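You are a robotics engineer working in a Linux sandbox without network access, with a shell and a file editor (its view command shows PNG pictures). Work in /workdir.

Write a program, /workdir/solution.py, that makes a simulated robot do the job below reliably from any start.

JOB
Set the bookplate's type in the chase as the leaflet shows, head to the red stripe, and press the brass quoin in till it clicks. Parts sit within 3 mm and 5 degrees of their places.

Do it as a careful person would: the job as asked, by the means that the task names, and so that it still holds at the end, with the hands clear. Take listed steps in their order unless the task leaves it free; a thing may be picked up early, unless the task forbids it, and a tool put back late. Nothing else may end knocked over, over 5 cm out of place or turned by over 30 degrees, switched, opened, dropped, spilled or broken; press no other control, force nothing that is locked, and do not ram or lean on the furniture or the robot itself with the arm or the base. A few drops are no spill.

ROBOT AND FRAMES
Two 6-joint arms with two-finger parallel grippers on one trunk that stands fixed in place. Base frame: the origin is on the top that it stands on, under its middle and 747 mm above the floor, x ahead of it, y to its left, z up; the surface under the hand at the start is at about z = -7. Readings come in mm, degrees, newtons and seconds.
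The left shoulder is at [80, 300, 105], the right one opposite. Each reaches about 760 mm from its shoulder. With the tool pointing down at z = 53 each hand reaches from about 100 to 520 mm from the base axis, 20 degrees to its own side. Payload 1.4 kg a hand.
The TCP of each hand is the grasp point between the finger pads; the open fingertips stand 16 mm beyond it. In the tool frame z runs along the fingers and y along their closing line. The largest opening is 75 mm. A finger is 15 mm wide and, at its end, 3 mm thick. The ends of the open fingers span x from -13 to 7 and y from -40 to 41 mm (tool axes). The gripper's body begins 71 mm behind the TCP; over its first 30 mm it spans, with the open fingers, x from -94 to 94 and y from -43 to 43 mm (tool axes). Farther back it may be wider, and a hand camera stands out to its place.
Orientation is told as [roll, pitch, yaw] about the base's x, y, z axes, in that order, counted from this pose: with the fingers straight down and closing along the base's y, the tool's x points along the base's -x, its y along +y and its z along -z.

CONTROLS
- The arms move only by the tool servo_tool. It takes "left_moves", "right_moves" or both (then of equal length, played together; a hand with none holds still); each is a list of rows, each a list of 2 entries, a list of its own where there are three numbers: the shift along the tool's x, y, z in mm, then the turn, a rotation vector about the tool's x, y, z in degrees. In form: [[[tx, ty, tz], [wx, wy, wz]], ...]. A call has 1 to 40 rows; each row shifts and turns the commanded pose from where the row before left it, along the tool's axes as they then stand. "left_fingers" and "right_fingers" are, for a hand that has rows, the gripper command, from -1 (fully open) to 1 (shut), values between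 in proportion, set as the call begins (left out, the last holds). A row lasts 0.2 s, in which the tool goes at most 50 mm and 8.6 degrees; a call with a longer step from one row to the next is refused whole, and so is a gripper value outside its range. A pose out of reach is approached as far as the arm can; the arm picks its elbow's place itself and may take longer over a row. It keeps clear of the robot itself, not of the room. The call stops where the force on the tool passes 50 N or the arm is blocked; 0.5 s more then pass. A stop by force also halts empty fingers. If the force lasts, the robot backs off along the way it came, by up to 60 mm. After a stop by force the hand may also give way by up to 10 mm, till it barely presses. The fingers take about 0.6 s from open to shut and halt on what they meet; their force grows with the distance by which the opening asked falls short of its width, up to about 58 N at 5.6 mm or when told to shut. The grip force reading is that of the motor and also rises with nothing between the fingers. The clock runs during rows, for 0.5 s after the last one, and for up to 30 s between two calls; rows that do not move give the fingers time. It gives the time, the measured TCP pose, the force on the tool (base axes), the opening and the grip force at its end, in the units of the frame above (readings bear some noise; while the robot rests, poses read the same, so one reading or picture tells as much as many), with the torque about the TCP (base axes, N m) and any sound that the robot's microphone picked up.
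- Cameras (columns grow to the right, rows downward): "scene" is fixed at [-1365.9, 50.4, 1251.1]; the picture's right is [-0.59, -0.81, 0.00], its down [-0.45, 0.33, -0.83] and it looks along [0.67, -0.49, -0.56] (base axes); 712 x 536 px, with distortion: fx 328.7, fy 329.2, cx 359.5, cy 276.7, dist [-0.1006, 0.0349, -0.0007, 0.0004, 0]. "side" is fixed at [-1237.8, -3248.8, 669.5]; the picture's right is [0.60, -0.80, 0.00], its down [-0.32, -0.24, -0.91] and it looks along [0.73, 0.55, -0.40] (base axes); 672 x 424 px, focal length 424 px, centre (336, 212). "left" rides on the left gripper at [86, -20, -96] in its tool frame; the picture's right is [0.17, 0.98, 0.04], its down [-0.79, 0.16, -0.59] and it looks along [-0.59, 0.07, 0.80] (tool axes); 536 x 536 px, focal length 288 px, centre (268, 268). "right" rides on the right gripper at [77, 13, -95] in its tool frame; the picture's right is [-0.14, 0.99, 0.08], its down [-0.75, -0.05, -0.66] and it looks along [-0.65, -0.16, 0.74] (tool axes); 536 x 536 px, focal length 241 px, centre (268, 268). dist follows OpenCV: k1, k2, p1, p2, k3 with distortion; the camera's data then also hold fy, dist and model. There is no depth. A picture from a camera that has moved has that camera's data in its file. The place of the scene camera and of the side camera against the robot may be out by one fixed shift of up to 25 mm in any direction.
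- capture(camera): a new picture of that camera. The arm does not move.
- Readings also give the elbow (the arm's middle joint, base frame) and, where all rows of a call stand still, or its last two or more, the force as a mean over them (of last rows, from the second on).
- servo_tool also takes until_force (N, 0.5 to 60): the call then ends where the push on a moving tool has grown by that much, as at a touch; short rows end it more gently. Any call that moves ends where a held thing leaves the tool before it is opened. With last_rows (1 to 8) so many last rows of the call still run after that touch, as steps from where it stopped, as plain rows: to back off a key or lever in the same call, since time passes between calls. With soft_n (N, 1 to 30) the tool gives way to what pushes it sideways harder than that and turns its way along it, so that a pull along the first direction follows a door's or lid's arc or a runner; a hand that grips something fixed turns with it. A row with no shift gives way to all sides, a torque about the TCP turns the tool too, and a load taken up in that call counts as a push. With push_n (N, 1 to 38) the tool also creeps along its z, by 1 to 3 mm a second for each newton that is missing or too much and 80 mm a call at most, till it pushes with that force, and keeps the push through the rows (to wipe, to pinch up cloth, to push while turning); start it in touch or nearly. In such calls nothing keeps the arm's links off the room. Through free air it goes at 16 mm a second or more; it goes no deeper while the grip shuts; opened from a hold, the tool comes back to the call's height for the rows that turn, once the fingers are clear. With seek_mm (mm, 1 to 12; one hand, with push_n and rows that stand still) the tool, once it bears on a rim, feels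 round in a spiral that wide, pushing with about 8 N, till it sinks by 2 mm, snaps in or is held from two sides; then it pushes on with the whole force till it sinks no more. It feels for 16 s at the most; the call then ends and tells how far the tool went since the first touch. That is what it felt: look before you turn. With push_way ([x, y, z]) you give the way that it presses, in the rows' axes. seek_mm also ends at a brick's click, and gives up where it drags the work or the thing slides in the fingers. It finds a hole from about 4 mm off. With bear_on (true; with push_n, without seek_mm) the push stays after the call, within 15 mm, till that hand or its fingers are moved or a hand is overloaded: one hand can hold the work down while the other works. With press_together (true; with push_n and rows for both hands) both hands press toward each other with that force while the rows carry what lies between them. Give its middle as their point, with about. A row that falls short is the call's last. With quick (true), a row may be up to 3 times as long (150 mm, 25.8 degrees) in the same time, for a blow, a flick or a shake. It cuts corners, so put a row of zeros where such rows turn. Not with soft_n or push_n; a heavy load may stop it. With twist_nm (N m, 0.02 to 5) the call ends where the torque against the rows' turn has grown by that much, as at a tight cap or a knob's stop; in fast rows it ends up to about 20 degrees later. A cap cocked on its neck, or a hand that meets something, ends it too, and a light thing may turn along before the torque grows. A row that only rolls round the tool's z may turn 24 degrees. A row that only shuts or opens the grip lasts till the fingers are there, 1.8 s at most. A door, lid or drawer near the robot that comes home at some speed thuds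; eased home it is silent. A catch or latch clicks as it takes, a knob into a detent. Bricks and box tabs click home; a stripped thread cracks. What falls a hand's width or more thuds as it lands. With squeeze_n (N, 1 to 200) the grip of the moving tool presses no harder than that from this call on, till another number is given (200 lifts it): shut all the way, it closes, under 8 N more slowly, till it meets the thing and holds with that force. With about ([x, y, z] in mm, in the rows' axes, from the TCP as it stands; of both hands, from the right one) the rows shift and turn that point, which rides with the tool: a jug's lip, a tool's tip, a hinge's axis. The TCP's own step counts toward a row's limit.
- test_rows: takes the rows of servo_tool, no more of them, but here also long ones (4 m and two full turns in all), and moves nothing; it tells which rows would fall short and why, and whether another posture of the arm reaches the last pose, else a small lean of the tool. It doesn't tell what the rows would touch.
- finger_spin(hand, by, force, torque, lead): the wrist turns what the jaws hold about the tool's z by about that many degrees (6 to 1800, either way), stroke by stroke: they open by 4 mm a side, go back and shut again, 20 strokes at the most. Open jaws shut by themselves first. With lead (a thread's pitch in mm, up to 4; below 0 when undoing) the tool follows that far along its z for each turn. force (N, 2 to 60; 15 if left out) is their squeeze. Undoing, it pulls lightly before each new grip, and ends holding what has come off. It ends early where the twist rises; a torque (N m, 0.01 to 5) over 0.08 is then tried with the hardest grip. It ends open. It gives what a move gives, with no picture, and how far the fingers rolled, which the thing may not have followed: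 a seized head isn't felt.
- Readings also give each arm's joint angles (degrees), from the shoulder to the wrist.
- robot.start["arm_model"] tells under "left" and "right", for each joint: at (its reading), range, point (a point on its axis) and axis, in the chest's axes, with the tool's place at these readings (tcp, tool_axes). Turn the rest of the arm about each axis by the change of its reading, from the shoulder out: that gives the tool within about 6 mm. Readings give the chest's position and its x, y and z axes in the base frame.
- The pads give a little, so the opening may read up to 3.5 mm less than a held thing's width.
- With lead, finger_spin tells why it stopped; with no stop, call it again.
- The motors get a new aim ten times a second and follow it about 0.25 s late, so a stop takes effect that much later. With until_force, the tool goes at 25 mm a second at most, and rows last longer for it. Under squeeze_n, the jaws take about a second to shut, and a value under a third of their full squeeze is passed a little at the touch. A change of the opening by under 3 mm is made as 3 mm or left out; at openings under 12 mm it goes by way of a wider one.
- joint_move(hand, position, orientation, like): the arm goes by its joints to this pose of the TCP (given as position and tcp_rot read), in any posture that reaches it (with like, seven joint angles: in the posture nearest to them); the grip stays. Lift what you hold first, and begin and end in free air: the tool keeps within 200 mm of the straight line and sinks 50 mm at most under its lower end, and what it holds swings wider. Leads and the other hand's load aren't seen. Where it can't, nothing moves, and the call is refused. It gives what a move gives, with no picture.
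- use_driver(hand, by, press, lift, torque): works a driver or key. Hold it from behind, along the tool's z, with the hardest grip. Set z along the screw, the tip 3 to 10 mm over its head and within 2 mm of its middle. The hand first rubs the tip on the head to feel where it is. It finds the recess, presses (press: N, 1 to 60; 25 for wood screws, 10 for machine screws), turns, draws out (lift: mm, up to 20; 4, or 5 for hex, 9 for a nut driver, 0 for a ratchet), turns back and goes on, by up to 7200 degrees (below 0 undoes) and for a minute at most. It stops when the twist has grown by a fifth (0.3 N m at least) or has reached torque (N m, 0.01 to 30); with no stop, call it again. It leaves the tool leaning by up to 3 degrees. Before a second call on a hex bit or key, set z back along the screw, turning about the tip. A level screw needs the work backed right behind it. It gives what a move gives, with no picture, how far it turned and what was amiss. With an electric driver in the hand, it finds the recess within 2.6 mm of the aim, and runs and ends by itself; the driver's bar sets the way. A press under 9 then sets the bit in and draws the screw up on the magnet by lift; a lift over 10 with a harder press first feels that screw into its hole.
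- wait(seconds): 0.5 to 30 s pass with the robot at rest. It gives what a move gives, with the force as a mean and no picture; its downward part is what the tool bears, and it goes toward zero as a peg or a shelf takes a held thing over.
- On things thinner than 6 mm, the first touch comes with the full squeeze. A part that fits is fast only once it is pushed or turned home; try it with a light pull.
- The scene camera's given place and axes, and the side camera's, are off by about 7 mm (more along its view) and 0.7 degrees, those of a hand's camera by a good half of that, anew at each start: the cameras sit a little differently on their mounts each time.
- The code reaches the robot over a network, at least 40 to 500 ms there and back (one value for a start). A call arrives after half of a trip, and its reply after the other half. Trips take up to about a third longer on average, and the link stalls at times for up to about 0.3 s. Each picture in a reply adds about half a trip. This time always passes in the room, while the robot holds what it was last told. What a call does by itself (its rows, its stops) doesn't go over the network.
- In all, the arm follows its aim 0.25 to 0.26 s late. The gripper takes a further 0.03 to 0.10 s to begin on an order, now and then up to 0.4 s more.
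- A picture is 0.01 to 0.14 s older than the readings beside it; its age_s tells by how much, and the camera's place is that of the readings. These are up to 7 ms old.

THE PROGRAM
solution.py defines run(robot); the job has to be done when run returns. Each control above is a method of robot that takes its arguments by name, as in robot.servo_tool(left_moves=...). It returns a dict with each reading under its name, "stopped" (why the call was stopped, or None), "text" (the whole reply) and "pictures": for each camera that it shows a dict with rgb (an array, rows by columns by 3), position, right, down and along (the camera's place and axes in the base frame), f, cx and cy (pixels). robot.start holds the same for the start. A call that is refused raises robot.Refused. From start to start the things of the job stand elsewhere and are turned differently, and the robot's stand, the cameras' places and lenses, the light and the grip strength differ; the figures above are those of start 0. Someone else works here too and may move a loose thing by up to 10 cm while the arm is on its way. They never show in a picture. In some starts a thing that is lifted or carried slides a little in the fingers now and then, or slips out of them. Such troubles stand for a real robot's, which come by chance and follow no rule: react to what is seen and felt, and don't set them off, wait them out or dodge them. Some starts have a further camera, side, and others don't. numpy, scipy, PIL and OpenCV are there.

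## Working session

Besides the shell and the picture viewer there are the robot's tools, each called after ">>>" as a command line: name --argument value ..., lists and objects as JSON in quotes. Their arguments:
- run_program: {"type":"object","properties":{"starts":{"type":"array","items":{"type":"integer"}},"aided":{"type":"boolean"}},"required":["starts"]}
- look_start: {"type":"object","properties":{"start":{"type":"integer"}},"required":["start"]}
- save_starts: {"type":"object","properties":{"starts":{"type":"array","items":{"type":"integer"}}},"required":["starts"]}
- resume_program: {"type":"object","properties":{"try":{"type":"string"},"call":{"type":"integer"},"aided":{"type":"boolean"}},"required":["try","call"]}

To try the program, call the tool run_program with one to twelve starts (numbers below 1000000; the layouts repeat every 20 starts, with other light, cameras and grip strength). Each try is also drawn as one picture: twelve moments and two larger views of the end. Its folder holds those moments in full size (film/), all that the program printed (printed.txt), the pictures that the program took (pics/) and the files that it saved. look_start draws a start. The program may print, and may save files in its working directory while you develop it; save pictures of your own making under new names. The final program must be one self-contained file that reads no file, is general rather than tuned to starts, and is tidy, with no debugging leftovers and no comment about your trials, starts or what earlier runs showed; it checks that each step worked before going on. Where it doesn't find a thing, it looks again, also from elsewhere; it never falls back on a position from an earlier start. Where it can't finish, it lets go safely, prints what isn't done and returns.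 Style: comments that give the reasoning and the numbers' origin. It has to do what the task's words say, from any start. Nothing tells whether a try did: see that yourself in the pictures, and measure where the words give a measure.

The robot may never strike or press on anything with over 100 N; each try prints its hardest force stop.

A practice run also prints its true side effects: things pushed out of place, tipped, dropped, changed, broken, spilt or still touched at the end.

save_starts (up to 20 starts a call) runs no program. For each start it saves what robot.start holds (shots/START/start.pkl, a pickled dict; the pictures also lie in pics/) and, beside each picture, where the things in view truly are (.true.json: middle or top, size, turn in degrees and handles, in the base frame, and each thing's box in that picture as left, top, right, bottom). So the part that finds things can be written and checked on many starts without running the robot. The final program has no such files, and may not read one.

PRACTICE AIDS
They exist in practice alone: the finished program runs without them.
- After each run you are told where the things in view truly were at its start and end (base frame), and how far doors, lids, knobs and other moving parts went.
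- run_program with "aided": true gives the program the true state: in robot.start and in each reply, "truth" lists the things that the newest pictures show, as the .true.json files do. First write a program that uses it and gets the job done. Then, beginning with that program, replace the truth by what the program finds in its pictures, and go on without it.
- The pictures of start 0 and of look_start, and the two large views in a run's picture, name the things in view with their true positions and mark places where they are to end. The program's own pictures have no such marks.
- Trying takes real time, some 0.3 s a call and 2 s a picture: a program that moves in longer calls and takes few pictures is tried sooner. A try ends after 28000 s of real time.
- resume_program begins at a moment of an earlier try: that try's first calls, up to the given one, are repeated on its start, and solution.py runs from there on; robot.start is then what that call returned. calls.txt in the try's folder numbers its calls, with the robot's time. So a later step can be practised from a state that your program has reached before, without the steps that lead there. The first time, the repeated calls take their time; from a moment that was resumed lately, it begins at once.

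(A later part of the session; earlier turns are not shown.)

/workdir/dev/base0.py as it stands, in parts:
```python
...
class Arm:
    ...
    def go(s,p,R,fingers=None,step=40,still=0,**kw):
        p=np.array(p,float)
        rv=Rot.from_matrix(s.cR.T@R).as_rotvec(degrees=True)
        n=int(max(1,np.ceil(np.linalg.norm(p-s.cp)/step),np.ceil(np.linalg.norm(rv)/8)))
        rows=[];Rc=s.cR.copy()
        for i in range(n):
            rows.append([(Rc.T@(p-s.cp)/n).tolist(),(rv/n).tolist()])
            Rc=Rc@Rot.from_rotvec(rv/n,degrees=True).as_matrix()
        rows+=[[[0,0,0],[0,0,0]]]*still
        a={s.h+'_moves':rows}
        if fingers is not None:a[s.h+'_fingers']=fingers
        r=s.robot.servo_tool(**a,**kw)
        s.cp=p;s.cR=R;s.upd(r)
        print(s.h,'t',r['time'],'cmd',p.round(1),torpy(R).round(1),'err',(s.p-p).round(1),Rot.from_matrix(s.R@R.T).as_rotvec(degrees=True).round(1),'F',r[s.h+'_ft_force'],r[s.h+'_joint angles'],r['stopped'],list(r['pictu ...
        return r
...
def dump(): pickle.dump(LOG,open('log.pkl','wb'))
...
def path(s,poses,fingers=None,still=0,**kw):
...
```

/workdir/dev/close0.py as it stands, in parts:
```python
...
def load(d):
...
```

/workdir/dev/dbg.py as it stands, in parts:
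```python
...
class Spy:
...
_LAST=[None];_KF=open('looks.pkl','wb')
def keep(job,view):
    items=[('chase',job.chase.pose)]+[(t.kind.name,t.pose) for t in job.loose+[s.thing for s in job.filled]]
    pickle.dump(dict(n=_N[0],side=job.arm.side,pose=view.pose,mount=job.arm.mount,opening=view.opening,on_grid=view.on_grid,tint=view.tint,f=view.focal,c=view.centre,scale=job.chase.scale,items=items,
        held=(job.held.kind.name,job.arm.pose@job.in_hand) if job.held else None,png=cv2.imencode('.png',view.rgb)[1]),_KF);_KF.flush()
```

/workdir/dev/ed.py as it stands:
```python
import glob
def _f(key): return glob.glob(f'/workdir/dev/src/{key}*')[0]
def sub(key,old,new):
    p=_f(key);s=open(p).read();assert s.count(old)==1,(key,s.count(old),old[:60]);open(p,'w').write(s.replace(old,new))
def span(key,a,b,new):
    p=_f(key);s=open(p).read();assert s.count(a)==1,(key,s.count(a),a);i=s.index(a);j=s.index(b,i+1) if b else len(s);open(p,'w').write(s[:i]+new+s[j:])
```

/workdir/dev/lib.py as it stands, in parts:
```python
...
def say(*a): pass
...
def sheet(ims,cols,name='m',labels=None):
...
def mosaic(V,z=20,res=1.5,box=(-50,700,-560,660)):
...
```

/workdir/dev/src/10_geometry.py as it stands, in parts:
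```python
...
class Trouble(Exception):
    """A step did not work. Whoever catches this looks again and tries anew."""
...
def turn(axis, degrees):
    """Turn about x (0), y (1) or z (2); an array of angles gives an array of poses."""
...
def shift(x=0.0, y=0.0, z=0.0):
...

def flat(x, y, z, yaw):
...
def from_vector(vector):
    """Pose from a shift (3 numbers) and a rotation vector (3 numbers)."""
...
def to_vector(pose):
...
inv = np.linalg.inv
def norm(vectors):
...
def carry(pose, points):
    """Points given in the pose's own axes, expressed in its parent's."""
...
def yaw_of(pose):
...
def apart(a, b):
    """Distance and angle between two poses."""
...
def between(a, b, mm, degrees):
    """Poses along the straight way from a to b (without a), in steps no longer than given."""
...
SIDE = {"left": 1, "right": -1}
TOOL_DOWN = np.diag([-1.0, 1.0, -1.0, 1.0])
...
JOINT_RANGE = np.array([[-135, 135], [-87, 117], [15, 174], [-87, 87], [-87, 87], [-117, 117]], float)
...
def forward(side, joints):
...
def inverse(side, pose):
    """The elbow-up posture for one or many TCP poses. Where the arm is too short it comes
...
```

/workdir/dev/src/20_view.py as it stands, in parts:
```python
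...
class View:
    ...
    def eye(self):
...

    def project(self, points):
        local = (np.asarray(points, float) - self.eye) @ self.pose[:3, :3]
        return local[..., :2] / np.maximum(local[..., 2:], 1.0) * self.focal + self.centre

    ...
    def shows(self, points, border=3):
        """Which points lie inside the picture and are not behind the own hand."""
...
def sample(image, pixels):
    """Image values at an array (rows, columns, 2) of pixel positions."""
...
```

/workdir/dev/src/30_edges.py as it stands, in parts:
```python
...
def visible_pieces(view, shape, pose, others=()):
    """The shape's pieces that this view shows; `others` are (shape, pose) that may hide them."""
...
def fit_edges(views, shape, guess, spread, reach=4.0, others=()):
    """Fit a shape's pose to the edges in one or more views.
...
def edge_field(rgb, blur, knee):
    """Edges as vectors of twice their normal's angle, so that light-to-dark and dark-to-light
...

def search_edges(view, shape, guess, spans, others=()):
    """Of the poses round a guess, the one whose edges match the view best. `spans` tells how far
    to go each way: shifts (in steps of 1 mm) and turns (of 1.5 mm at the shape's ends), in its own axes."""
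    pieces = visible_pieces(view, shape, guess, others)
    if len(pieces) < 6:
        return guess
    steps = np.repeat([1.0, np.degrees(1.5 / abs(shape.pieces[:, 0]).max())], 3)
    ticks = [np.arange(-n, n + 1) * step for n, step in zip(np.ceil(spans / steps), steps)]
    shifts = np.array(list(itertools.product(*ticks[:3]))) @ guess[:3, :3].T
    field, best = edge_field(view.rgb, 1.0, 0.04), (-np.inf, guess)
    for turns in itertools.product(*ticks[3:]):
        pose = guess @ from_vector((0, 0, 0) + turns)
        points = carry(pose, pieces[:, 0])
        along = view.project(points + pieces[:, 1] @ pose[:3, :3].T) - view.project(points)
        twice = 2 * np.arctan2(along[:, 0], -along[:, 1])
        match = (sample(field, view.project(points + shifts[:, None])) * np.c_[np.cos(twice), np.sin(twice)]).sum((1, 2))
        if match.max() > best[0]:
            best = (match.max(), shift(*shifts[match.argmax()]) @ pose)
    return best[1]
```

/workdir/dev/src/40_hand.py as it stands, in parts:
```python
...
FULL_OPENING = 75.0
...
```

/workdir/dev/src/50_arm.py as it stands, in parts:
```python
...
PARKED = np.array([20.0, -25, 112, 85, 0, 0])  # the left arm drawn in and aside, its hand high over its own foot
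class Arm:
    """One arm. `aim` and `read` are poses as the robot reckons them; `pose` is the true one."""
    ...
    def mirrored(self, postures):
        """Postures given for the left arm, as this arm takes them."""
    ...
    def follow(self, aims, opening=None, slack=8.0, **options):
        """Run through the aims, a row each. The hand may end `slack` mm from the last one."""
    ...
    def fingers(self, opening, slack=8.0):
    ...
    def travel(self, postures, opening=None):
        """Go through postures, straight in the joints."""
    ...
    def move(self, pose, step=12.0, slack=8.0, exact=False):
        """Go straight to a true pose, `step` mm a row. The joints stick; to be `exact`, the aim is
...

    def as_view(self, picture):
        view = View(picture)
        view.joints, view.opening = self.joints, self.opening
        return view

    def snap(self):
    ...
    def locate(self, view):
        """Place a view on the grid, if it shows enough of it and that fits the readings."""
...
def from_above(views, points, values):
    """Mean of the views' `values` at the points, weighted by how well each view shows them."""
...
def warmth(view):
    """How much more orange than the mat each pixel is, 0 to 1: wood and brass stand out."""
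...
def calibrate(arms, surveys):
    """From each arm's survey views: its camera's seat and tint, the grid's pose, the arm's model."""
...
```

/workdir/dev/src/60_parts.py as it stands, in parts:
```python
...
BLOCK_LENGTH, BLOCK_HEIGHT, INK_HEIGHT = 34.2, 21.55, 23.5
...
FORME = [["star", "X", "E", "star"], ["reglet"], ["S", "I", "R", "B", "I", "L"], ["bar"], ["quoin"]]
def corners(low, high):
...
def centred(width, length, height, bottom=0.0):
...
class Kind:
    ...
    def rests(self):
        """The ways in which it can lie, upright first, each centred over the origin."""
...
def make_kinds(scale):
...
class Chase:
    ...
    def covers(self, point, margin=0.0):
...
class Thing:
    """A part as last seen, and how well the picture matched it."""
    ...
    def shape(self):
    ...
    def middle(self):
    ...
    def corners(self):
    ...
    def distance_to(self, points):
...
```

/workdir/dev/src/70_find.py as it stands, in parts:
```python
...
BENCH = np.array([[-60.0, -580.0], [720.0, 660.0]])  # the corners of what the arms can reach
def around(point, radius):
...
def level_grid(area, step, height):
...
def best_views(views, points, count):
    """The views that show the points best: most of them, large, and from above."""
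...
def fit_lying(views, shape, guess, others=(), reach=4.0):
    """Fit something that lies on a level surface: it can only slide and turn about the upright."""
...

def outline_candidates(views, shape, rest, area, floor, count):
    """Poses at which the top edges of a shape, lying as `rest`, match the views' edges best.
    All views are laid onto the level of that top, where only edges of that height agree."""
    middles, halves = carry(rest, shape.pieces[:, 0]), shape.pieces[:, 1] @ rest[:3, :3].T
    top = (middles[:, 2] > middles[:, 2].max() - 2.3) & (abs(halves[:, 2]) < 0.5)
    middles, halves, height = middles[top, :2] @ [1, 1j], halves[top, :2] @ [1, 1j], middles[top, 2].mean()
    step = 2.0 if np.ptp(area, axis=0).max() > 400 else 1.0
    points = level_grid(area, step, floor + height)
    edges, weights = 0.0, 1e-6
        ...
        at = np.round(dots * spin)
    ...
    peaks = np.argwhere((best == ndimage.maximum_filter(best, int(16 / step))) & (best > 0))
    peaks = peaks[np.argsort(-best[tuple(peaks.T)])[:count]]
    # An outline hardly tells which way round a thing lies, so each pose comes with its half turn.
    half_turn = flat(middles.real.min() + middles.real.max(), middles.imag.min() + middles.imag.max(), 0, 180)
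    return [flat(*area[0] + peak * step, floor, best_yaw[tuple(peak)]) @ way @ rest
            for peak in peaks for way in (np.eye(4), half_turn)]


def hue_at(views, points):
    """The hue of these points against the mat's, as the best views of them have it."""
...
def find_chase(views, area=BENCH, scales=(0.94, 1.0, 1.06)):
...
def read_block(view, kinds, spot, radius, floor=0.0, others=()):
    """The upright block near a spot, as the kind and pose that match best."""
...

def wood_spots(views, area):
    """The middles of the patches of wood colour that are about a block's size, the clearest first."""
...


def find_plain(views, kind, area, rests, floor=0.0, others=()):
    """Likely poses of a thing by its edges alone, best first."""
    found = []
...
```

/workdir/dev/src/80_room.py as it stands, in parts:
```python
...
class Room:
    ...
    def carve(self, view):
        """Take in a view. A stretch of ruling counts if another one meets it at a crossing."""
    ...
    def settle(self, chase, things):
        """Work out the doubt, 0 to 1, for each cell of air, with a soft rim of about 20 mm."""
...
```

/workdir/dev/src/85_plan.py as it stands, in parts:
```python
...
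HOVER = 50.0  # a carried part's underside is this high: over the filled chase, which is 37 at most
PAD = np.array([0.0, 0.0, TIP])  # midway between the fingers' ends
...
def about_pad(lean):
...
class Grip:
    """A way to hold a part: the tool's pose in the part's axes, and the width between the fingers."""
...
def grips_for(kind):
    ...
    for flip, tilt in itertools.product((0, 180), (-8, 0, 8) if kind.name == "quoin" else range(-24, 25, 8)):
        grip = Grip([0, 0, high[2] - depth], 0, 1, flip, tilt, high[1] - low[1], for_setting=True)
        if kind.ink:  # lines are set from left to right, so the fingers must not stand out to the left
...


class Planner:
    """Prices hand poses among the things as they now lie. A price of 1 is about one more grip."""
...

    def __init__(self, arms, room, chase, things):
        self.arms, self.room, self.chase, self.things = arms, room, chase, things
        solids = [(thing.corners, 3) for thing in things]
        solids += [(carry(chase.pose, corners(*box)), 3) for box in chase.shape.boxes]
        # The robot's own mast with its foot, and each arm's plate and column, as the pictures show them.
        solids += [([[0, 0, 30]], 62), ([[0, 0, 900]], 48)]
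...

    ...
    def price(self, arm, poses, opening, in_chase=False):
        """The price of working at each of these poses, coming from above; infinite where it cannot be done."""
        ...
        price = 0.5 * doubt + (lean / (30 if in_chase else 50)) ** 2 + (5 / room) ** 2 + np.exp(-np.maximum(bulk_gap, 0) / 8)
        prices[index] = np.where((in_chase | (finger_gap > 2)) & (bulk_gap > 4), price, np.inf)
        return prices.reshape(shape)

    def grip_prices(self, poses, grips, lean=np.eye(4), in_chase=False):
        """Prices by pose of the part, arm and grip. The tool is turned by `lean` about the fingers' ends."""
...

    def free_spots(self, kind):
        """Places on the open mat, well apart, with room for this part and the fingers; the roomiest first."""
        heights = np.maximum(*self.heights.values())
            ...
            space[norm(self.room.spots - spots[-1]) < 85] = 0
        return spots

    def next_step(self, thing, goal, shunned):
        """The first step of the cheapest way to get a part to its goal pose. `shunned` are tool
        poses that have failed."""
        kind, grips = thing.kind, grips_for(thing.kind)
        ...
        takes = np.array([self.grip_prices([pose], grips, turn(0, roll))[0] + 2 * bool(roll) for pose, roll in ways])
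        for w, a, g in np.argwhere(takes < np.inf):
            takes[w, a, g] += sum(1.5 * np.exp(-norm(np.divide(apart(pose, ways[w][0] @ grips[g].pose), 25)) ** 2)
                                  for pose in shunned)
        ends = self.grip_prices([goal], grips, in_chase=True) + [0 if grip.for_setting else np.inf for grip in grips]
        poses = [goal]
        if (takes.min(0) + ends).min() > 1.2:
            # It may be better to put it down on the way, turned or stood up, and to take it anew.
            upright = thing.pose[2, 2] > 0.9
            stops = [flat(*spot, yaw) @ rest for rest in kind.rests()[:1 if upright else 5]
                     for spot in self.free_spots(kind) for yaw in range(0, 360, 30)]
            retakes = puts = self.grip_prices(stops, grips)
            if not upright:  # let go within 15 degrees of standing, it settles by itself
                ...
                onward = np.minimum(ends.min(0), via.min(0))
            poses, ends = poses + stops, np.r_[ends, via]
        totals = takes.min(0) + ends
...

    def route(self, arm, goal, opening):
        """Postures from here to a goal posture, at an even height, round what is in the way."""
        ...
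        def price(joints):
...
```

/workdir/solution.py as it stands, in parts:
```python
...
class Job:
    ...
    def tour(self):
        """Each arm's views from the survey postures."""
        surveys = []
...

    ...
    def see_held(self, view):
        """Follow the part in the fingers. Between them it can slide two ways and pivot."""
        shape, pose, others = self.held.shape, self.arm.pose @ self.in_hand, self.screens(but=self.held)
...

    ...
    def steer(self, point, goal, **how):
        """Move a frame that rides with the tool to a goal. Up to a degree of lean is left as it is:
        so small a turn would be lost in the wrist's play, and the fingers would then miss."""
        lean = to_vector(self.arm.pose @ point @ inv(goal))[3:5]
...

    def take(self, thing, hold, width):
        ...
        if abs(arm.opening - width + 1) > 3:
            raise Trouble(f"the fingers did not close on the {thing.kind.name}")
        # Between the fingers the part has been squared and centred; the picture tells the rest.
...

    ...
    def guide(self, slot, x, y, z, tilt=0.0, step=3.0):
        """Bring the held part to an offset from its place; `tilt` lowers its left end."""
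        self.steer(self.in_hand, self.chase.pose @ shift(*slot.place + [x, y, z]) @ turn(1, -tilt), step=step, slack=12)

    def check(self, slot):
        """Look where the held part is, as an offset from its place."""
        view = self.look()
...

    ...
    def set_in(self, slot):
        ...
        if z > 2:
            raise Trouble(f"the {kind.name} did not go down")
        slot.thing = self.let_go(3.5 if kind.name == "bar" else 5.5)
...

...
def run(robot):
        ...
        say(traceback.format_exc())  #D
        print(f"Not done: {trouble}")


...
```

```bash
cd /workdir/dev; cat > src/75_stock.py <<'E'
# ======================================================================================
# Keeping track of what is where
# ======================================================================================

def nearest_way(pose, other):
    """The pose or its half turn, whichever is nearer to the other."""
    return min(pose, pose @ turn(2, 180), key=lambda way: apart(way, other)[1])


class Slot:
    """A place in the forme (its middle on the floor, in the chase's axes) and the part that is set there."""

    def __init__(self, kind, line, place, closes_line):
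        self.kind, self.line, self.place, self.closes_line = kind, line, np.array(place), closes_line
        self.thing = None


class Stock:
    """The chase and the parts as last seen: loose, held, or set in their slots."""

    def __init__(self, views):
        self.chase = find_chase(views)
        self.kinds = make_kinds(self.chase.scale)
        self.slots, self.loose, self.held = [], [], None
        self.lumps = []  # where something wooden lies that could not be read
        y = self.chase.head
        for line, names in enumerate(FORME):
            sizes = np.array([self.kinds[name].size for name in names])
            xs = np.cumsum(sizes[:, 0]) - sizes[:, 0] / 2 - sizes[:, 0].sum() / 2
            self.slots += [Slot(self.kinds[name], line, [x, y - sizes[0, 1] / 2, self.chase.floor], x == xs[-1])
                           for name, x in zip(names, xs)]
            y -= sizes[0, 1]
        self.add_new(views, BENCH)

    @property
    def filled(self):
        return [slot for slot in self.slots if slot.thing]

    @property
    def lying(self):
        return self.loose + [slot.thing for slot in self.filled]

    @property
    def missing(self):
        """The kinds of which fewer are known than the forme needs."""
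        known = collections.Counter(thing.kind for thing in self.lying + [self.held] if thing)
        return list(collections.Counter(slot.kind for slot in self.slots) - known)

    def screens(self, but=None):
        """What may hide something else from a camera."""
        return [(thing.shape, thing.pose) for thing in self.lying + [self.chase, self.held] if thing not in (but, None)]

    def is_new(self, point, margin=4.0):
        return all(thing.distance_to(point) > margin for thing in self.lying)

    def offset(self, slot, pose=None):
        """Shift and turn of a pose (or of the slot's part) from the slot's place, in the chase's axes."""
        local = shift(*-slot.place) @ inv(self.chase.pose) @ (slot.thing.pose if pose is None else pose)
        return to_vector(nearest_way(local, np.eye(4)))

    def extent(self, slots):
        """The corners of the set parts' common bounds, in the chase's axes."""
        points = carry(inv(self.chase.pose), np.concatenate([slot.thing.corners for slot in slots]))
        return points.min(0), points.max(0)

    # ---------------------------------------------------------------- close to where it was

    def see_loose(self, view, thing):
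        kind, others = thing.kind, self.screens(but=thing)
        if kind.ink and thing.pose[2, 2] > 0.999:
            found = read_block(view, [kind], thing.middle, 15, thing.pose[2, 3], others)
        else:
            # From afar it is not certain to which side a lying quoin's tab points.
            turned = flat(*thing.middle, 180) @ shift(*-thing.middle) @ thing.pose
            found = max((refit_lying([view], thing.shape, pose, 10, 8, others)
                         for pose in [thing.pose, turned][:1 + (kind.name == "quoin")]), key=lambda fit: fit.score)
        say('see', kind.name, view.on_grid, to_vector(inv(thing.pose) @ found.pose).round(1), found.score)  #D
        if found.score < 0.48:
            self.loose.remove(thing)
            raise Trouble(f"the {kind.name} is not where it was")
        thing.pose = nearest_way(found.pose, thing.pose) if kind.either_way else found.pose

    def move_chase(self, pose):
        for slot in self.filled:
            slot.thing.pose = pose @ inv(self.chase.pose) @ slot.thing.pose
        self.chase.pose = pose

    def see_chase(self, view):
        chase, others = self.chase, self.screens(but=self.chase)
        guess = flat(*chase.pose[:2, 3], 0, yaw_of(chase.pose))
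        guess = search_edges([view], chase.shape, guess, np.array([10, 10, 0, 0, 0, 4]), others)
        fit = fit_edges([view], chase.shape, guess, [3, 3, 1, 0.4, 0.4, 2, 0], others=others)
        if apart(chase.pose, fit.pose)[0] > 1.2 or fit.score < 0.5 or not view.on_grid: say('  chase', view.on_grid, to_vector(inv(chase.pose) @ fit.pose).round(1), fit.score)  #D
        if fit.score < 0.35:
            raise Trouble("the chase is not where it was")
        self.move_chase(fit.pose)

    def see_set(self, views, slots):
        """Fit set parts anew, as far as the views show them. One that is gone leaves its slot empty."""
        for slot in slots[::-1]:
            thing = slot.thing
            fit = refit_lying(views, thing.shape, thing.pose, [3, 9, 0], 4, self.screens(but=thing))
            thing.score = fit.score * (fit.count > 0.15 * len(thing.shape.pieces))  #D
            if fit.count > 0.15 * len(thing.shape.pieces):
                thing.pose = fit.pose
                slot.thing = thing if fit.score > 0.33 else None
                if not slot.thing: say('gone', slot.kind.name, fit.score, fit.count)  #D
        say('  forme', ' '.join('%s %.1f %.1f %.0f (%.1f)' % (s.kind.name, *self.offset(s)[[0, 1, 5]], s.thing.score) for s in slots if s.thing))  #D

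    # ---------------------------------------------------------------- anywhere in an area

    def is_gone(self, views, thing):
        fit = fit_lying(views, thing.shape, thing.pose, self.screens(but=thing), reach=3)
        return fit.count > 0.3 * len(thing.shape.pieces) and fit.score < 0.33

    def update(self, views, spot, radius):
        """Bring everything round a spot up to date."""
        chase = self.chase
        if chase.covers(spot, radius) and self.is_gone(views, chase):
            self.move_chase(find_chase(views, around(chase.pose[:, 3], 260), [chase.scale]).pose)
        gone = [thing for thing in self.lying if norm(thing.middle - spot) < radius
                and self.is_gone(best_views(views, thing.corners, 3), thing)]
        say('gone', [thing.kind.name for thing in gone])  #D
        self.loose = [thing for thing in self.loose if thing not in gone]
        for slot in self.filled:
            slot.thing = None if slot.thing in gone else slot.thing
        self.add_new(views, np.clip(around(spot, radius), *BENCH))

    def add_new(self, views, area):
        """Read the upright blocks that are not known yet, then look for whatever is still missing."""
        letters = [kind for kind in self.kinds.values() if kind.ink]
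        spots = [spot for spot in wood_spots(views, area) if self.is_new(spot) and not self.chase.covers(spot)]
        reads = [read_block(view, letters, spot, 20) for spot in spots
                 for view in best_views(views, spot + corners(*centred(36, 36, 8)), 2)]
        for block in sorted(reads, key=lambda block: -block.score):
            if block.score > 0.72 and self.is_new(block.middle, 6):
                self.loose.append(block)
        for kind in sorted(self.missing, key=lambda kind: bool(kind.ink)):
            areas = [around(spot, 45) for spot in spots if self.is_new(spot, 12)] if kind.ink else [area]
            self.seek(views, kind, [(area, 0.0) for area in areas])
        self.lumps = [spot for spot in self.lumps if (np.clip(spot[:2], *area) != spot[:2]).any()]
        self.lumps += [spot for spot in spots if self.is_new(spot, 12)]
        say('stock', self.chase.scale, ' '.join('%s:%.2f' % (b.kind.name, b.score) for b in self.loose if b.score < .85), 'missing', [k.name for k in self.missing], 'lumps', len(self.lumps))  #D

    def seek(self, views, kind, places):
        """Look for a part, lying any way up, in these areas at these levels."""
        found = [thing for area, floor in places for thing in find_plain(views, kind, area, floor, self.screens(), self.is_new)]
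        for thing in sorted(found, key=lambda thing: -thing.score):
            # Wood and brass are clearly warmer than the mat; the bar is as grey as it.
            warm = hue_at(views, thing.middle + 0.3 * (thing.corners - thing.middle)).sum() > 0.15
            if thing.score > 0.45 and warm != (kind.name == "bar"):
                return self.loose.append(thing)


E
cat > /tmp/e.py <<'E'
import sys;sys.path.insert(0,'/workdir/dev')
from ed import *
span('30','def search_edges(',None,'''def search_edges(views, shape, guess, spans, others=()):
    """Of the poses round a guess, the one whose edges match the views best. `spans` tells how far
    to go each way: shifts (in steps of 1 mm) and turns (of 1.5 mm at the shape's ends), in its own axes."""
    shown = [(view, pieces) for view in views if len(pieces := visible_pieces(view, shape, guess, others)) > 5]
    steps = np.repeat([1.0, np.degrees(1.5 / abs(shape.pieces[:, 0]).max())], 3)
    ticks = [np.arange(-n, n + 1) * step for n, step in zip(np.ceil(spans / steps), steps)]
    shifts = np.array(list(itertools.product(*ticks[:3]))) @ guess[:3, :3].T
    best = (0.0, guess)
    for turns in itertools.product(*ticks[3:]):
        pose = guess @ from_vector((0, 0, 0) + turns)
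        match = -0.05 * norm(shifts)  # where the edges leave it open, stay near the guess
        for view, pieces in shown:
            points = carry(pose, pieces[:, 0])
            along = view.project(points + pieces[:, 1] @ pose[:3, :3].T) - view.project(points)
            twice = 2 * np.arctan2(along[:, 0], -along[:, 1])
            found = sample(view.edges, view.project(points + shifts[:, None]))
            match += (found * np.c_[np.cos(twice), np.sin(twice)]).sum((1, 2))
        if match.max() > best[0]:
            best = (match.max(), shift(*shifts[match.argmax()]) @ pose)
    return best[1]


''')
sub('20','''    def project(self, points):''','''    @functools.cached_property
    def edges(self):
        return edge_field(self.rgb, 1.0, 0.04)

    def project(self, points):''')
sub('70','def outline_candidates(views, shape, rest, area, floor, count):','''def refit_lying(views, shape, guess, mm, degrees, others=()):
    """As fit_lying, from a guess that may be out by so much."""
    upright = abs(guess[2, :3]) > 0.7
    guess = search_edges(views, shape, guess, np.r_[mm * ~upright, degrees * upright], others)
    return fit_lying(views, shape, guess, others, reach=3)


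def outline_candidates(views, shape, rest, area, floor, count, allowed=lambda point: True):''')
sub('70','''    peaks = peaks[np.argsort(-best[tuple(peaks.T)])[:count]]
''','''    spots = area[0] + step * peaks[np.argsort(-best[tuple(peaks.T)])]
    spots = itertools.islice((spot for spot in spots if allowed(np.r_[spot, floor + height / 2])), count)
''')
sub('70','''    return [flat(*area[0] + peak * step, floor, best_yaw[tuple(peak)]) @ way @ rest
            for peak in peaks for way''','''    return [flat(*spot, floor, best_yaw[tuple(np.int32((spot - area[0]) / step + 0.5))]) @ way @ rest
            for spot in spots for way''')
span('70','def find_plain(',None,'''def find_plain(views, kind, area, floor, others, allowed):
    """Likely poses of a thing that lies on a level, any way up, by its edges alone."""
    found = []
    for rest in kind.rests():
        count = 25 if np.ptp(area, axis=0).max() > 400 else 5
        for guess in outline_candidates(views, kind.shape, rest, area, floor, count, allowed):
            shown = best_views(views, carry(guess, kind.shape.pieces[:, 0]), 4)
            fit = fit_lying(shown, kind.shape, guess, others)
            found.append(Thing(kind, fit.pose, fit.score * fit.count / (fit.count + 15)))
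    return found


''')
E
python3 /tmp/e.py
cat > t12.py <<'E'
from lib import *
import lib
lib.say=print
D=pickle.load(open('surv.pkl','rb'));IM=[];L=[]
for s,(arms,S,T) in D.items():
    if len(sys.argv)>1 and str(s) not in sys.argv: continue
    V=[v for W in S for v in W if v.on_grid];t=time.time();K=Stock(V);print(s,round(time.time()-t),[(t.kind.name,round(t.pose[2,2]),round(min(norm(t.middle[:2]-x['centre'][:2]) for x in T if t.kind.name in x['name']))) for t in K.loose if not t.kind.ink])
    im,f=mosaic(V,15,3.2,(-60,720,-580,660))
    for p in K.lumps: cv2.circle(im,f(p),8,(255,0,255),1)
    IM.append(im);L.append(s)
sheet(IM,3,labels=L)
E
python3 t12.py
```

```text
Traceback (most recent call last):
  File "/workdir/dev/t12.py", line 7, in <module>
    V=[v for W in S for v in W if v.on_grid];t=time.time();K=Stock(V);print(s,round(time.time()-t),[(t.kind.name,round(t.pose[2,2]),round(min(norm(t.middle[:2]-x['centre'][:2]) for x in T if t.kind.name in x['name']))) for t in K.loose if not t.kind.ink])
                                                             ~~~~~^^^
  File "/workdir/dev/src/75_stock.py", line 30, in __init__
    self.slots += [Slot(self.kinds[name], line, [x, y - sizes[0, 1] / 2, self.chase.floor], x == xs[-1])
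                   ~~~~^^^^^^^^^^^^^^^^^^^^^^^^^^^^^^^^^^^^^^^^^^^^^^^^^^^^^^^^^^^^^^^^^^^^^^^^^^^^^^^^^
TypeError: Slot.__init__() takes 4 positional arguments but 5 were given
```

```bash
cd /workdir/dev; cat > src/90_job.py <<'E'
# ======================================================================================
# Looking about, taking parts and putting them down
# ======================================================================================

# Postures of the left arm (mirrored for the right) from which its camera sees its half of the
# mat. The hand stays high and near its own foot, where nothing tall stands.
SURVEY = np.array([[10, -20, 100, 85, 15, 85], [20, -20, 100, 85, -15, 85], [-10, -30, 115, 85, -30, 105],
                   [-30, 5, 87, 85, 0, 10], [-35, -10, 92, 85, 0, -80], [-20, -30, 112, 85, 30, -110],
                   [0, -25, 112, 85, 0, 0], PARKED])


def raised(pose, height):
    return shift(z=height) @ pose


class Hands:
    """Both arms, of which one works at a time while the other is parked."""

    def __init__(self, robot):
        self.arms = [Arm(robot, side) for side in SIDE]
        self.arm = self.arms[0]
        self.room = self.stock = None
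        self.in_hand = self.width = self.taken_from = None  # of the held part
        self.trying, self.shunned = None, []  # the tool pose now being worked at, and those that went wrong

    def tour(self):
        """Each arm's views from the survey postures."""
        surveys = []
        for arm in self.arms:
            surveys.append([])
            for posture in arm.mirrored(SURVEY):
                arm.travel([posture], FULL_OPENING)
                surveys[-1].append(arm.snap())
        return surveys

    def survey(self):
        """Calibrate both arms on the mat's ruling, and find everything."""
        for arm in self.arms:
            arm.travel([arm.mirrored(PARKED)], FULL_OPENING)
        surveys = [views + [arm.first_view] for arm, views in zip(self.arms, self.tour())]
        calibrate(self.arms, surveys)
        views = [view for views in surveys for view in views if view.on_grid]
        self.room = Room(self.arm.grid)
        for view in views:
            self.room.carve(view)
        self.stock = Stock(views)
        for arm, views in zip(self.arms, surveys): [keep(self, view, arm) for view in views]  #D

    def look(self):
        view = self.arm.look()
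        if view.on_grid:
            self.room.carve(view)
        if self.stock.held:
            self.see_held(view)
        keep(self, view, self.arm)  #D
        return view

    def see_held(self, view):
        """Follow the part in the fingers. Between them it can slide two ways and pivot."""
        held = self.stock.held
        pose, others = self.arm.pose @ self.in_hand, self.stock.screens(but=held)
        if not self.grips():
            raise Trouble(f"the {held.kind.name} has left the fingers")
        free = abs(self.in_hand[1, :3]) < 0.7
        stayed = fit_edges([view], held.shape, pose, [0.3] * 3 + [0.5] * 3 + [0], 2, others)
        guess = search_edges([view], held.shape, pose, np.r_[8 * free, 20 * ~free], others)
        slid = fit_edges([view], held.shape, guess, np.r_[0.3 + free, 0.5 + 2 * ~free, 0], 3, others)
        # One camera judges distance poorly, so a slip counts only if it also shows across the picture.
        points = held.shape.pieces[:, 0][view.shows(carry(pose, held.shape.pieces[:, 0]))]
        pixels = norm(view.project(carry(slid.pose, points)) - view.project(carry(pose, points)))
        if slid.score > stayed.score + 0.08 or stayed.score < 0.45: say('  slip', to_vector(inv(pose) @ slid.pose).round(1), stayed.score, slid.score, pixels.mean(), self.arm.opening)  #D
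        if slid.score > stayed.score + 0.12 and pixels.sum() > 2.5 * len(pixels):
            self.in_hand = inv(self.arm.pose) @ slid.pose
        held.pose = self.arm.pose @ self.in_hand

    def grips(self):
        return abs(self.arm.opening - (self.width - 1)) < 3  # the pads give by a millimetre

    def look_round(self, spot, sides=3):
        """Views of a spot from several sides, as far as the arms can get there."""
        tools = np.array([flat(*spot[:2], 15, yaw) @ TOOL_DOWN @ turn(1, tilt) @ shift(z=-far)
                          for yaw in range(0, 360, 20) for tilt in (-15, 0, 15, 30, 45) for far in (90, 130, 180)])
        views, planner = [], self.planner()
        prices = np.array([planner.price(arm, tools, FULL_OPENING) + tools[:, 2, 3] / 100 for arm in self.arms])
        eyes = np.array([(tools @ arm.mount)[:, :3, 3] for arm in self.arms])
        while len(views) < sides and prices.min() < 6:
            changed = prices + [[arm is not self.arm] for arm in self.arms]
            a, t = np.unravel_index(changed.argmin(), prices.shape)
            self.go(self.arms[a], tools[t], FULL_OPENING)
            views.append(self.look())
            prices += 5 * np.exp(-(norm(eyes[..., :2] - eyes[a, t, :2]) / 100) ** 2)
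        return views

    def search(self):
        """Look for missing parts: over the whole bench from afar, then from near, place by place."""
        stock = self.stock
        self.park()
        views = []
        for arm, own in zip(self.arms, self.tour()):
            for view in own:
                arm.locate(view)
            views += own
        stock.update(views, np.r_[BENCH.mean(0), 0], norm(np.ptp(BENCH, axis=0)) / 2)
        for spot in [*stock.lumps, *level_grid(BENCH + [[110], [0]], 200, 0).reshape(-1, 3)]:
            if not stock.missing:
                return
            stock.update(self.look_round(spot, 2), spot, 160)
        raise Trouble(f"the {stock.missing[0].name} cannot be found")

    # ---------------------------------------------------------------- moving

    def planner(self, but=None):
        self.room.settle(self.stock.chase, self.stock.lying)
        return Planner(self.arms, self.room, self.stock, self.shunned, but)

    def park(self):
        self.arm.travel(self.planner().route(self.arm, self.arm.mirrored(PARKED), self.arm.opening))

    def go(self, arm, pose, opening=None, above=0.0):
        """Bring a hand to a pose, or to so far above it; the other arm makes way first."""
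        if arm is not self.arm:
            self.park()
            self.arm = arm
        self.trying, posture = pose, arm.model.posture(raised(pose, above))
        arm.travel(self.planner().route(arm, posture, arm.opening if opening is None else opening), opening)

    def steer(self, point, goal, **how):
        """Move a frame that rides with the tool to a goal. Up to a degree of lean is left as it is:
        so small a turn would be lost in the wrist's play, and the fingers would then miss."""
        lean = to_vector(self.arm.pose @ point @ inv(goal))[3:5]
        if norm(lean) < 1:
            goal = shift(*goal[:3, 3]) @ from_vector([0, 0, 0, *lean, 0]) @ shift(*-goal[:3, 3]) @ goal
        self.arm.move(goal @ inv(point), **how)

    def take(self, thing, hold, width):
        """From hovering over a part: look once more on the way down, grip it and lift it."""
        arm, stock = self.arm, self.stock
        self.steer(inv(hold), raised(thing.pose, 24))
        fit = fit_lying([self.look()], thing.shape, thing.pose, stock.screens(but=thing), reach=6)
        if fit.score < 0.3:
            raise Trouble(f"the {thing.kind.name} is no longer under the hand")
        self.steer(inv(hold), fit.pose, step=6, exact=True)
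        arm.fingers(0)
        self.width, self.taken_from = width, fit.pose
        if not self.grips():
            raise Trouble(f"the fingers did not close on the {thing.kind.name}")
        # The fingers have centred and squared the part; along them it lies where it did.
        self.look()
        slip = to_vector(inv(arm.pose) @ fit.pose @ hold)
        in_hand = from_vector(slip * [1, 0, 1, 0, 1, 0]) @ inv(hold)
        axis = abs(in_hand[1, :3]).argmax()
        roll = np.degrees(np.arcsin(in_hand[2, axis] * np.sign(in_hand[1, axis])))
        self.in_hand = about_pad(turn(0, -roll)) @ in_hand
        say('took', thing.kind.name, fit.score, slip.round(1), roll, arm.opening - width)  #D
        stock.loose.remove(thing)
        stock.held = thing
        arm.move(raised(arm.pose, HOVER))

    def let_go(self, spare):
        """Open the fingers by so much beyond the part, and lift the hand off it."""
        self.stock.held = None
        self.arm.fingers(self.width + spare)
        self.arm.move(raised(self.arm.pose, 16), step=4)
        self.arm.move(raised(self.arm.pose, HOVER - 20))

    def put_down(self, pose):
        """Set the held part on the mat, leaning a little if the hand finds that easier."""
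        arm, thing, tools = self.arm, self.stock.held, []
        leans = np.array([0, -7, 7, -15, 15])
        for lean in leans:
            tool = pose @ inv(self.in_hand) @ about_pad(turn(1, lean))
            tools.append(raised(tool, -carry(tool @ self.in_hand, thing.shape.pieces[:, 0])[:, 2].min()))
        prices = self.planner().price(arm, np.array(tools), self.width + 10) + abs(leans) / 19
        say('put', prices)  #D
        tool = tools[prices.argmin()]
        self.go(arm, tool, above=HOVER)
        if self.stock.strangers(self.look(), pose[:3, 3], thing.kind.size[0] / 2 + 25):
            raise Trouble(f"something lies where the {thing.kind.name} was to go")
        arm.move(raised(tool, 6))
        arm.move(raised(tool, -1), step=3, slack=12)
        thing.pose = pose
        self.stock.loose.append(thing)
        self.let_go(10)

    def put_aside(self):
        """Lay the held part on a free spot nearby, the same way up as it was."""
        held, planner = self.stock.held, self.planner()
        points = carry(self.taken_from, corners(*held.kind.bounds))
        stops = planner.stops(held.kind, [shift(*-points.mean(0)[:2], -points[:, 2].min()) @ self.taken_from])
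        prices = planner.price(self.arm, stops @ inv(self.in_hand), self.width + 10)
        self.put_down(stops[(prices + norm(stops[:, :3, 3] - self.arm.pose[:3, 3]) / 300).argmin()])

    def bring_on(self, thing, goal, by_mat=False):
        """Take a part one step toward its goal. True if it is now held as it has to be set."""
        step = self.planner(but=thing).next_step(thing, goal, by_mat)
        before = thing.pose
        self.go(step.arm, before @ step.hold, step.width + Planner.SPARE, above=HOVER)
        view = self.look()
        self.stock.see_loose(view, thing)
        if self.stock.strangers(view, thing.middle, 70) or max(apart(before, thing.pose)) > 6:
            return False  # things lie otherwise than the plan had them
        self.take(thing, step.hold, step.width)
        if step.stop is not None:
            self.put_down(step.stop)
        return step.stop is None

    def back_off(self):
        """After a trouble: get the hand into free air, and empty."""
        arm, stock = self.arm, self.stock
        if stock.held and not self.grips():
            stock.held = None
        low = HOVER + 12 - carry(arm.pose, PAD)[2]
        if low > 10 and not stock.held:
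            arm.fingers(arm.opening + 6, slack=30)
        arm.lift(max(low, 12))
        if stock.held:
            self.put_aside()


# ======================================================================================
# Setting the forme
# ======================================================================================

class Job(Hands):
    PATIENCE = 14  # troubles that are put up with

    def guide(self, slot, x, y, z, tilt=0.0, step=3.0, exact=False):
        """Bring the held part to an offset from its place; `tilt` lowers its left end."""
        goal = self.stock.chase.pose @ shift(*slot.place + [x, y, z]) @ turn(1, -tilt)
        self.steer(self.in_hand, goal, step=step, slack=14, exact=exact)

    def check(self, slot):
        """Look where the held part is, as an offset from its place."""
        self.stock.see_chase(self.look())
        say('  at', self.stock.offset(slot, self.stock.held.pose).round(1), 'lag', (self.arm.lag @ self.stock.chase.pose[:3, :3]).round(1))  #D
        return self.stock.offset(slot, self.stock.held.pose)

    def line_up(self, slot, x, y, z, tilt=0.0, within=3.0):
        for _ in range(4):
            self.guide(slot, x, y, z, tilt, step=6, exact=within < 2)
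            if norm((self.check(slot)[:3] - [x, y, z]) * [1, 1, 0.5]) < within:
                return

    def set_block(self, slot, x, y, top, wall):
        """Down beside its neighbour and then against it. A line's last block has no room for that on
        the floor, so it meets its neighbour above the wall and slides down along it."""
        level = wall + 4 if slot.closes_line else 3
        self.line_up(slot, x, y, top)
        self.guide(slot, x, y, level, step=5)
        self.guide(slot, -3.5, y, level)
        self.guide(slot, -2.5, y, -3)

    def set_strip(self, slot, y, top, wall):
        """A strip first sweeps the line before it to the head, above the walls. Then it backs off to make
        room for the finger, dips its left end in, feels the left wall with it and comes down level."""
        self.line_up(slot, 0, y, top)
        self.guide(slot, 0, y, wall + 4, step=5)
        self.guide(slot, 0, 3, wall + 4, step=2)
        self.check(slot)
        y = -3.3 if slot.kind.name == "bar" else -7  # the shoulders are 5.5 mm behind the bar's place
        self.guide(slot, 0, y, wall + 4)
        self.line_up(slot, 3, y, wall + 8, tilt=4, within=1.5)
        self.guide(slot, 3, y, wall + 0.5, tilt=4)
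        self.guide(slot, -3.5, y, wall + 0.5, tilt=4)
        self.check(slot)  #D
        self.guide(slot, -3, y, wall - 4)
        self.check(slot)  #D
        self.guide(slot, -1, -7.5, wall - 4)
        self.guide(slot, -1, -7, -3)

    def set_quoin(self, slot, top):
        arm = self.arm
        self.line_up(slot, 0, -0.7, top, within=1.0)
        for z in range(21, -16, -3):
            self.steer(self.in_hand, self.stock.chase.pose @ shift(*slot.place + [0, -0.7, z]), step=3, slack=30)
            self.check(slot)
            say(z, arm.robot.last[arm.side + '_ft_force'], [l for l in arm.robot.last['text'].splitlines() if not l.startswith(('left', 'right', 'chest', 'time'))])  #D
            if "click" in arm.heard:
                break
        arm.move(arm.pose)

    def set_in(self, slot):
        stock, kind = self.stock, slot.kind
        wall, top = stock.chase.rim - stock.chase.floor, INK_HEIGHT * stock.chase.scale + 5
        beside = [other for other in stock.filled if other.line == slot.line]
        ahead = [other for other in stock.filled if other.line == slot.line - 1]
        # It comes down 4 mm from its neighbour, and 8 mm from the line before, where a finger needs room.
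        x = 4 + (stock.extent(beside)[1][0] - slot.place[0] + kind.size[0] / 2 if beside else -1)
        y = -8 + (stock.extent(ahead)[0][1] - slot.place[1] - kind.size[1] / 2 if ahead else 0)
        self.go(self.arm, stock.chase.pose @ shift(*slot.place + [x, y, 0]) @ inv(self.in_hand), above=top + 12)
        self.check(slot)
        if kind.ink:
            self.set_block(slot, x, y, top, wall)
        elif kind.name == "quoin":
            self.set_quoin(slot, top)
        else:
            self.set_strip(slot, y + 3, top, wall)
        x, y, z, _, _, yaw = self.check(slot)
        if z > wall / 2:
            raise Trouble(f"the {kind.name} did not go down")
        slot.thing = stock.held
        slot.thing.pose = stock.chase.pose @ flat(*slot.place + [x, y, 0], yaw)
        self.let_go(3.5 if kind.name == "bar" else 5.5)
        self.see_forme(slot)

    def see_forme(self, slot):
        """Look at the slot's line, and at the one before if that may have been pushed."""
        view, first = self.look(), slot.line - (not slot.kind.ink)
        self.stock.see_chase(view)
        self.stock.see_set([view], [other for other in self.stock.filled if other.line >= first])

    def push_home(self, slot):
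        """Push a strip toward the head with the shut fingers. They lean back so that their ends
        touch first, low down, where the push cannot tip it over."""
        stock = self.stock
        x, y = stock.offset(slot)[:2]
        spot = slot.place + [x, -slot.kind.size[1] / 2 - 2.8, min(9, 0.6 * slot.kind.size[1])]
        turns = np.array([turn(0, 13) @ TOOL_DOWN @ turn(2, flip) @ turn(1, tilt)
                          for flip in (0, 180) for tilt in (0, -10, 10, -20, 20)])
        tools, planner = stock.chase.pose @ shift(*spot + [0, y - 4, 0]) @ turns @ shift(*-PAD), self.planner()
        prices = np.array([planner.price(arm, tools, 0, in_chase=True) + 0.5 * (arm is not self.arm) for arm in self.arms])
        a, t = np.unravel_index(prices.argmin(), prices.shape)
        say('push', slot.kind.name, self.arms[a].side, t, prices.min())  #D

        def tips_to(y, z, step=12.0):
            self.steer(shift(*PAD), stock.chase.pose @ shift(*spot + [0, y, z]) @ turns[t], step=step)

        self.go(self.arms[a], tools[t], 0, above=40)
        stock.see_chase(self.look())
        tips_to(y - 4, 22)
        stock.see_chase(self.look())
        tips_to(y - 4, 0, step=5)
        tips_to(3, 0, step=2)
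        self.look(); say('  pushed', (self.arm.lag @ stock.chase.pose[:3, :3]).round(1), (inv(stock.chase.pose) @ self.arm.pose @ shift(*PAD))[:3, 3] - spot)  #D
        slot.thing.pose = stock.chase.pose @ shift(*slot.place + [x, 0, 0])
        tips_to(-4, 0, step=4)
        tips_to(-4, 42)
        self.arm.fingers(50)
        self.see_forme(slot)

    def advance(self):
        """Do the next thing that the state of the forme calls for. False once nothing is left."""
        stock = self.stock
        empty = [slot for slot in stock.slots if not slot.thing]
        if not empty:
            return False
        index = stock.slots.index(empty[0])
        slot, before = empty[0], stock.slots[index - 1]
        for later in stock.slots[index:]:
            if later.thing:  # set after a part that has since gone astray, so it has to come out again
                stock.loose.append(later.thing)
                later.thing = None
        in_the_way = [thing for thing in stock.loose if stock.chase.covers(thing.middle)]
        goal = stock.chase.pose @ shift(*slot.place)
        if stock.missing:
            self.search()
        elif in_the_way:
            self.bring_on(max(in_the_way, key=lambda thing: thing.middle[2]), goal, by_mat=True)
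        elif before.kind.name in ("reglet", "bar") and stock.offset(before)[1] < -1.2:
            self.push_home(before)
        else:
            things = [thing for thing in stock.loose if thing.kind is slot.kind]
            if self.bring_on(things[-1], goal):
                self.set_in(slot)
        return True

    def recover(self):
        spot = carry(self.arm.pose, PAD) * [1, 1, 0]
        self.shunned.append(self.trying)
        self.back_off()
        self.stock.update(self.look_round(spot), spot, 160)

    def work(self):
        troubles, upset = 0, False
        for _ in range(150):
            try:
                if not self.stock:
                    self.survey()
                elif upset:
                    self.recover()
                elif not self.advance():
                    self.stock.see_set(self.look_round(self.stock.chase.pose[:3, 3], 2), self.stock.filled)
                    return self.park()
                upset = False
            except Trouble as trouble:
                say('Trouble', trouble, [f.name for f in traceback.extract_tb(trouble.__traceback__)][1:])  #D
                troubles, upset = troubles + 1, True
                if troubles > 5: raise  #D
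                if troubles > self.PATIENCE:
                    raise


def run(robot):
    robot = Spy(robot)  #D
    try:
        Job(robot).work()
    except Trouble as trouble:
        print(f"Not done: {trouble}")
E
cat > /tmp/e.py <<'E'
import sys;sys.path.insert(0,'/workdir/dev')
from ed import *
sub('50','''    def as_view(self, picture):''','''    def lift(self, height):
        """Straight up as far as the joints allow, whatever state the arm is in."""
        joints = np.clip(inverse(self.side, shift(z=height) @ self.read), *JOINT_RANGE.T)
        self.follow(between(self.aim, forward(self.side, joints), 6, 3), slack=40)
        self.aim = self.read

    def as_view(self, picture):''')
sub('85','''    def __init__(self, arms, room, chase, things):
        self.arms, self.room, self.chase, self.things = arms, room, chase, things
        solids = [(thing.corners, 3) for thing in things]
        solids += [(carry(chase.pose, corners(*box)), 3) for box in chase.shape.boxes]
''','''    def __init__(self, arms, room, stock, shunned, but=None):
        self.arms, self.room, self.shunned = arms, room, shunned
        solids = [(thing.corners, 3) for thing in stock.lying if thing is not but]
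        solids += [(carry(stock.chase.pose, corners(*box)), 3) for box in stock.chase.shape.boxes]
        solids += [([[*spot[:2], 37]], 22) for spot in stock.lumps]
''')
sub('85','''        prices[index] = np.where(''','''        for pose in self.shunned:  # within about 25 mm and 25 degrees of what went wrong before
            price += 1.5 * np.exp(-(((poses[index] - pose) / [0.6, 0.6, 0.6, 25]) ** 2).sum((1, 2)))
        prices[index] = np.where(''')
sub('85','''    def free_spots(self, kind):
        """Places on the open mat, well apart, with room for this part and the fingers; the roomiest first."""''','''    def stops(self, kind, rests):
        """Poses for a part on the open mat, at places well apart that have room for it and the fingers."""''')
sub('85','''        return spots

    def next_step(self, thing, goal, shunned):
        """The first step of the cheapest way to get a part to its goal pose. `shunned` are tool
        poses that have failed."""''','''        return np.array([flat(*spot, yaw) @ rest for rest in rests for spot in spots for yaw in range(0, 360, 30)])

    def next_step(self, thing, goal, by_mat):
        """The first step of the cheapest way to get a part to its goal pose, directly or by way of the mat."""''')
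span('85','        for w, a, g in np.argwhere(takes < np.inf):','        ends = self.grip_prices([goal]','')
sub('85','if (takes.min(0) + ends).min() > 1.2:','if by_mat or (takes.min(0) + ends).min() > 1.2:')
span('85','            stops = [flat(*spot, yaw) @ rest for rest in kind.rests()','            retakes = puts','            stops = self.stops(kind, kind.rests()[:1 if upright else 5])\n')
sub('85','poses, ends = poses + stops, np.r_[ends, via]','poses, ends = [goal, *stops], np.r_[ends + (np.inf if by_mat else 0), via]')
sub('85','''        grip = Grip([0, 0, high[2] - depth], 0, 1,''','''        corner = 0 if kind.ink else 7.5 * abs(np.sin(np.radians(tilt)))
        grip = Grip([0, 0, high[2] - depth + corner], 0, 1,''')
sub('75','''    def move_chase(self, pose):''','''    def strangers(self, view, spot, radius):
        """Note wooden things near a spot that were not known. True if there are any."""
        spots = [other for other in wood_spots([view], around(spot, radius + 40), self.screens())
                 if norm((other - spot)[:2]) < radius and self.is_new(other, 12)
                 and all(norm(other - lump) > 25 for lump in self.lumps)]
        if spots: say('strangers', spots)  #D
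        self.lumps += spots
        return bool(spots)

    def move_chase(self, pose):''')
span('70','def wood_spots(','def find_plain(','''def wood_spots(views, area, known=()):
    """The middles of the patches of wood colour that are about a block's size, the clearest first.
    The `known` things (shape, pose) are blotted out."""
    def unknown_warmth(view):
        image = warmth(view)
        for shape, pose in known:
            points = carry(pose, shape.pieces[:, 0])
            if view.shows(points).any():
                hull = cv2.convexHull(np.int32(view.project(points)))
                cv2.polylines(cv2.fillConvexPoly(image, hull, 0), [hull], True, 0, 7)
        return image

    points = level_grid(area, 3.0, 15.0)
    wood = np.float32(from_above(views, points, unknown_warmth)) + np.zeros(points.shape[:2], np.float32)
    # Whatever goes on for 90 mm in one direction is the bench, not a block.
    rods = [cv2.line(np.zeros((31, 31), np.uint8), *np.int32(15.5 + np.outer([15, -15], way[:2, 0])), 1)
            for way in turn(2, np.arange(0, 180, 10))]
    wood -= np.max([cv2.morphologyEx(wood, cv2.MORPH_OPEN, rod) for rod in rods], axis=0)
    wood = cv2.GaussianBlur(wood, (0, 0), 3.5)
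    peaks = (wood == ndimage.maximum_filter(wood, 7)) & (wood > 0.07)
    return points[peaks][np.argsort(-wood[peaks])]


''')
sub('75','wood_spots(views, area) if self.is_new(spot) and not self.chase.covers(spot)]','wood_spots(views, area, self.screens()) if self.is_new(spot)]')
sub('75','''            self.seek(views, kind, [(area, 0.0) for area in areas])
''','''            self.seek(views, kind, [(area, 0.0) for area in areas])
        if area is not BENCH and self.chase.covers(np.r_[area.mean(0), 0], 100):
            levels = (self.chase.floor, self.chase.rim, self.chase.floor + BLOCK_HEIGHT)
            for kind in self.missing:
                self.seek(views, kind, [(around(self.chase.pose[:, 3], 130), level) for level in levels])
''')
s=open('dbg.py').read();i=s.index('def keep(')
open('dbg.py','w').write(s[:i]+'''def keep(job,view,arm):
    K=job.stock;items=[('chase',K.chase.pose)]+[(t.kind.name,t.pose) for t in K.lying]
    pickle.dump(dict(n=_N[0],side=arm.side,pose=view.pose,mount=arm.mount,opening=view.opening,on_grid=view.on_grid,tint=view.tint,f=view.focal,c=view.centre,scale=K.chase.scale,items=items,lumps=list(K.lumps),values=arm.model.values,grid=arm.grid,joints=view.joints,
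        held=(K.held.kind.name,K.held.pose) if K.held else None,png=cv2.imencode('.png',view.rgb)[1]),_KF);_KF.flush()
''')
E
python3 /tmp/e.py; python3 t12.py
```

```text
stock 0.9302721314006087 I:0.85 quoin:0.77 missing [] lumps 14
101 21 [('reglet', 1, 7), ('bar', 1, 7), ('quoin', 0, 8)]
stock 0.98104996159004 P:0.82 reglet:0.80 bar:0.76 quoin:0.62 missing [] lumps 9
102 20 [('reglet', 1, 6), ('bar', 1, 8), ('quoin', 0, 8)]
stock 1.0512670633753853 F:0.83 bar:0.82 quoin:0.77 missing [] lumps 10
103 19 [('reglet', 1, 14), ('bar', 1, 15), ('quoin', 0, 14)]
stock 1.0426512910647943 B:0.84 S:0.83 P:0.78 reglet:0.82 bar:0.77 quoin:0.74 missing [] lumps 9
104 18 [('reglet', 1, 2), ('bar', 1, 4), ('quoin', 0, 4)]
stock 0.9230578796493142 B:0.82 P:0.75 reglet:0.85 bar:0.80 quoin:0.71 missing [] lumps 8
106 17 [('reglet', 1, 2), ('bar', 1, 3), ('quoin', 0, 2)]
stock 0.9875263966581583 F:0.81 reglet:0.73 bar:0.84 quoin:0.67 missing [] lumps 10
110 17 [('reglet', 1, 10), ('bar', 1, 9), ('quoin', 0, 10)]
stock 0.9280140136927444 reglet:0.81 bar:0.78 missing ['quoin'] lumps 10
112 18 [('reglet', 1, 14), ('bar', 1, 295)]
stock 1.0631261723244756 S:0.82 L:0.81 P:0.79 I:0.73 reglet:0.74 bar:0.77 quoin:0.66 missing [] lumps 10
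115 18 [('reglet', 1, 8), ('bar', 1, 11), ('quoin', 0, 12)]
stock 0.9389683144205593 P:0.79 bar:0.80 quoin:0.69 missing ['star'] lumps 7
116 25 [('reglet', 1, 3), ('bar', 1, 3), ('quoin', 0, 2)]
stock 1.0595312275169426 R:0.85 B:0.85 reglet:0.84 bar:0.77 quoin:0.75 missing [] lumps 14
117 18 [('reglet', 1, 7), ('bar', 1, 6), ('quoin', 0, 7)]
```

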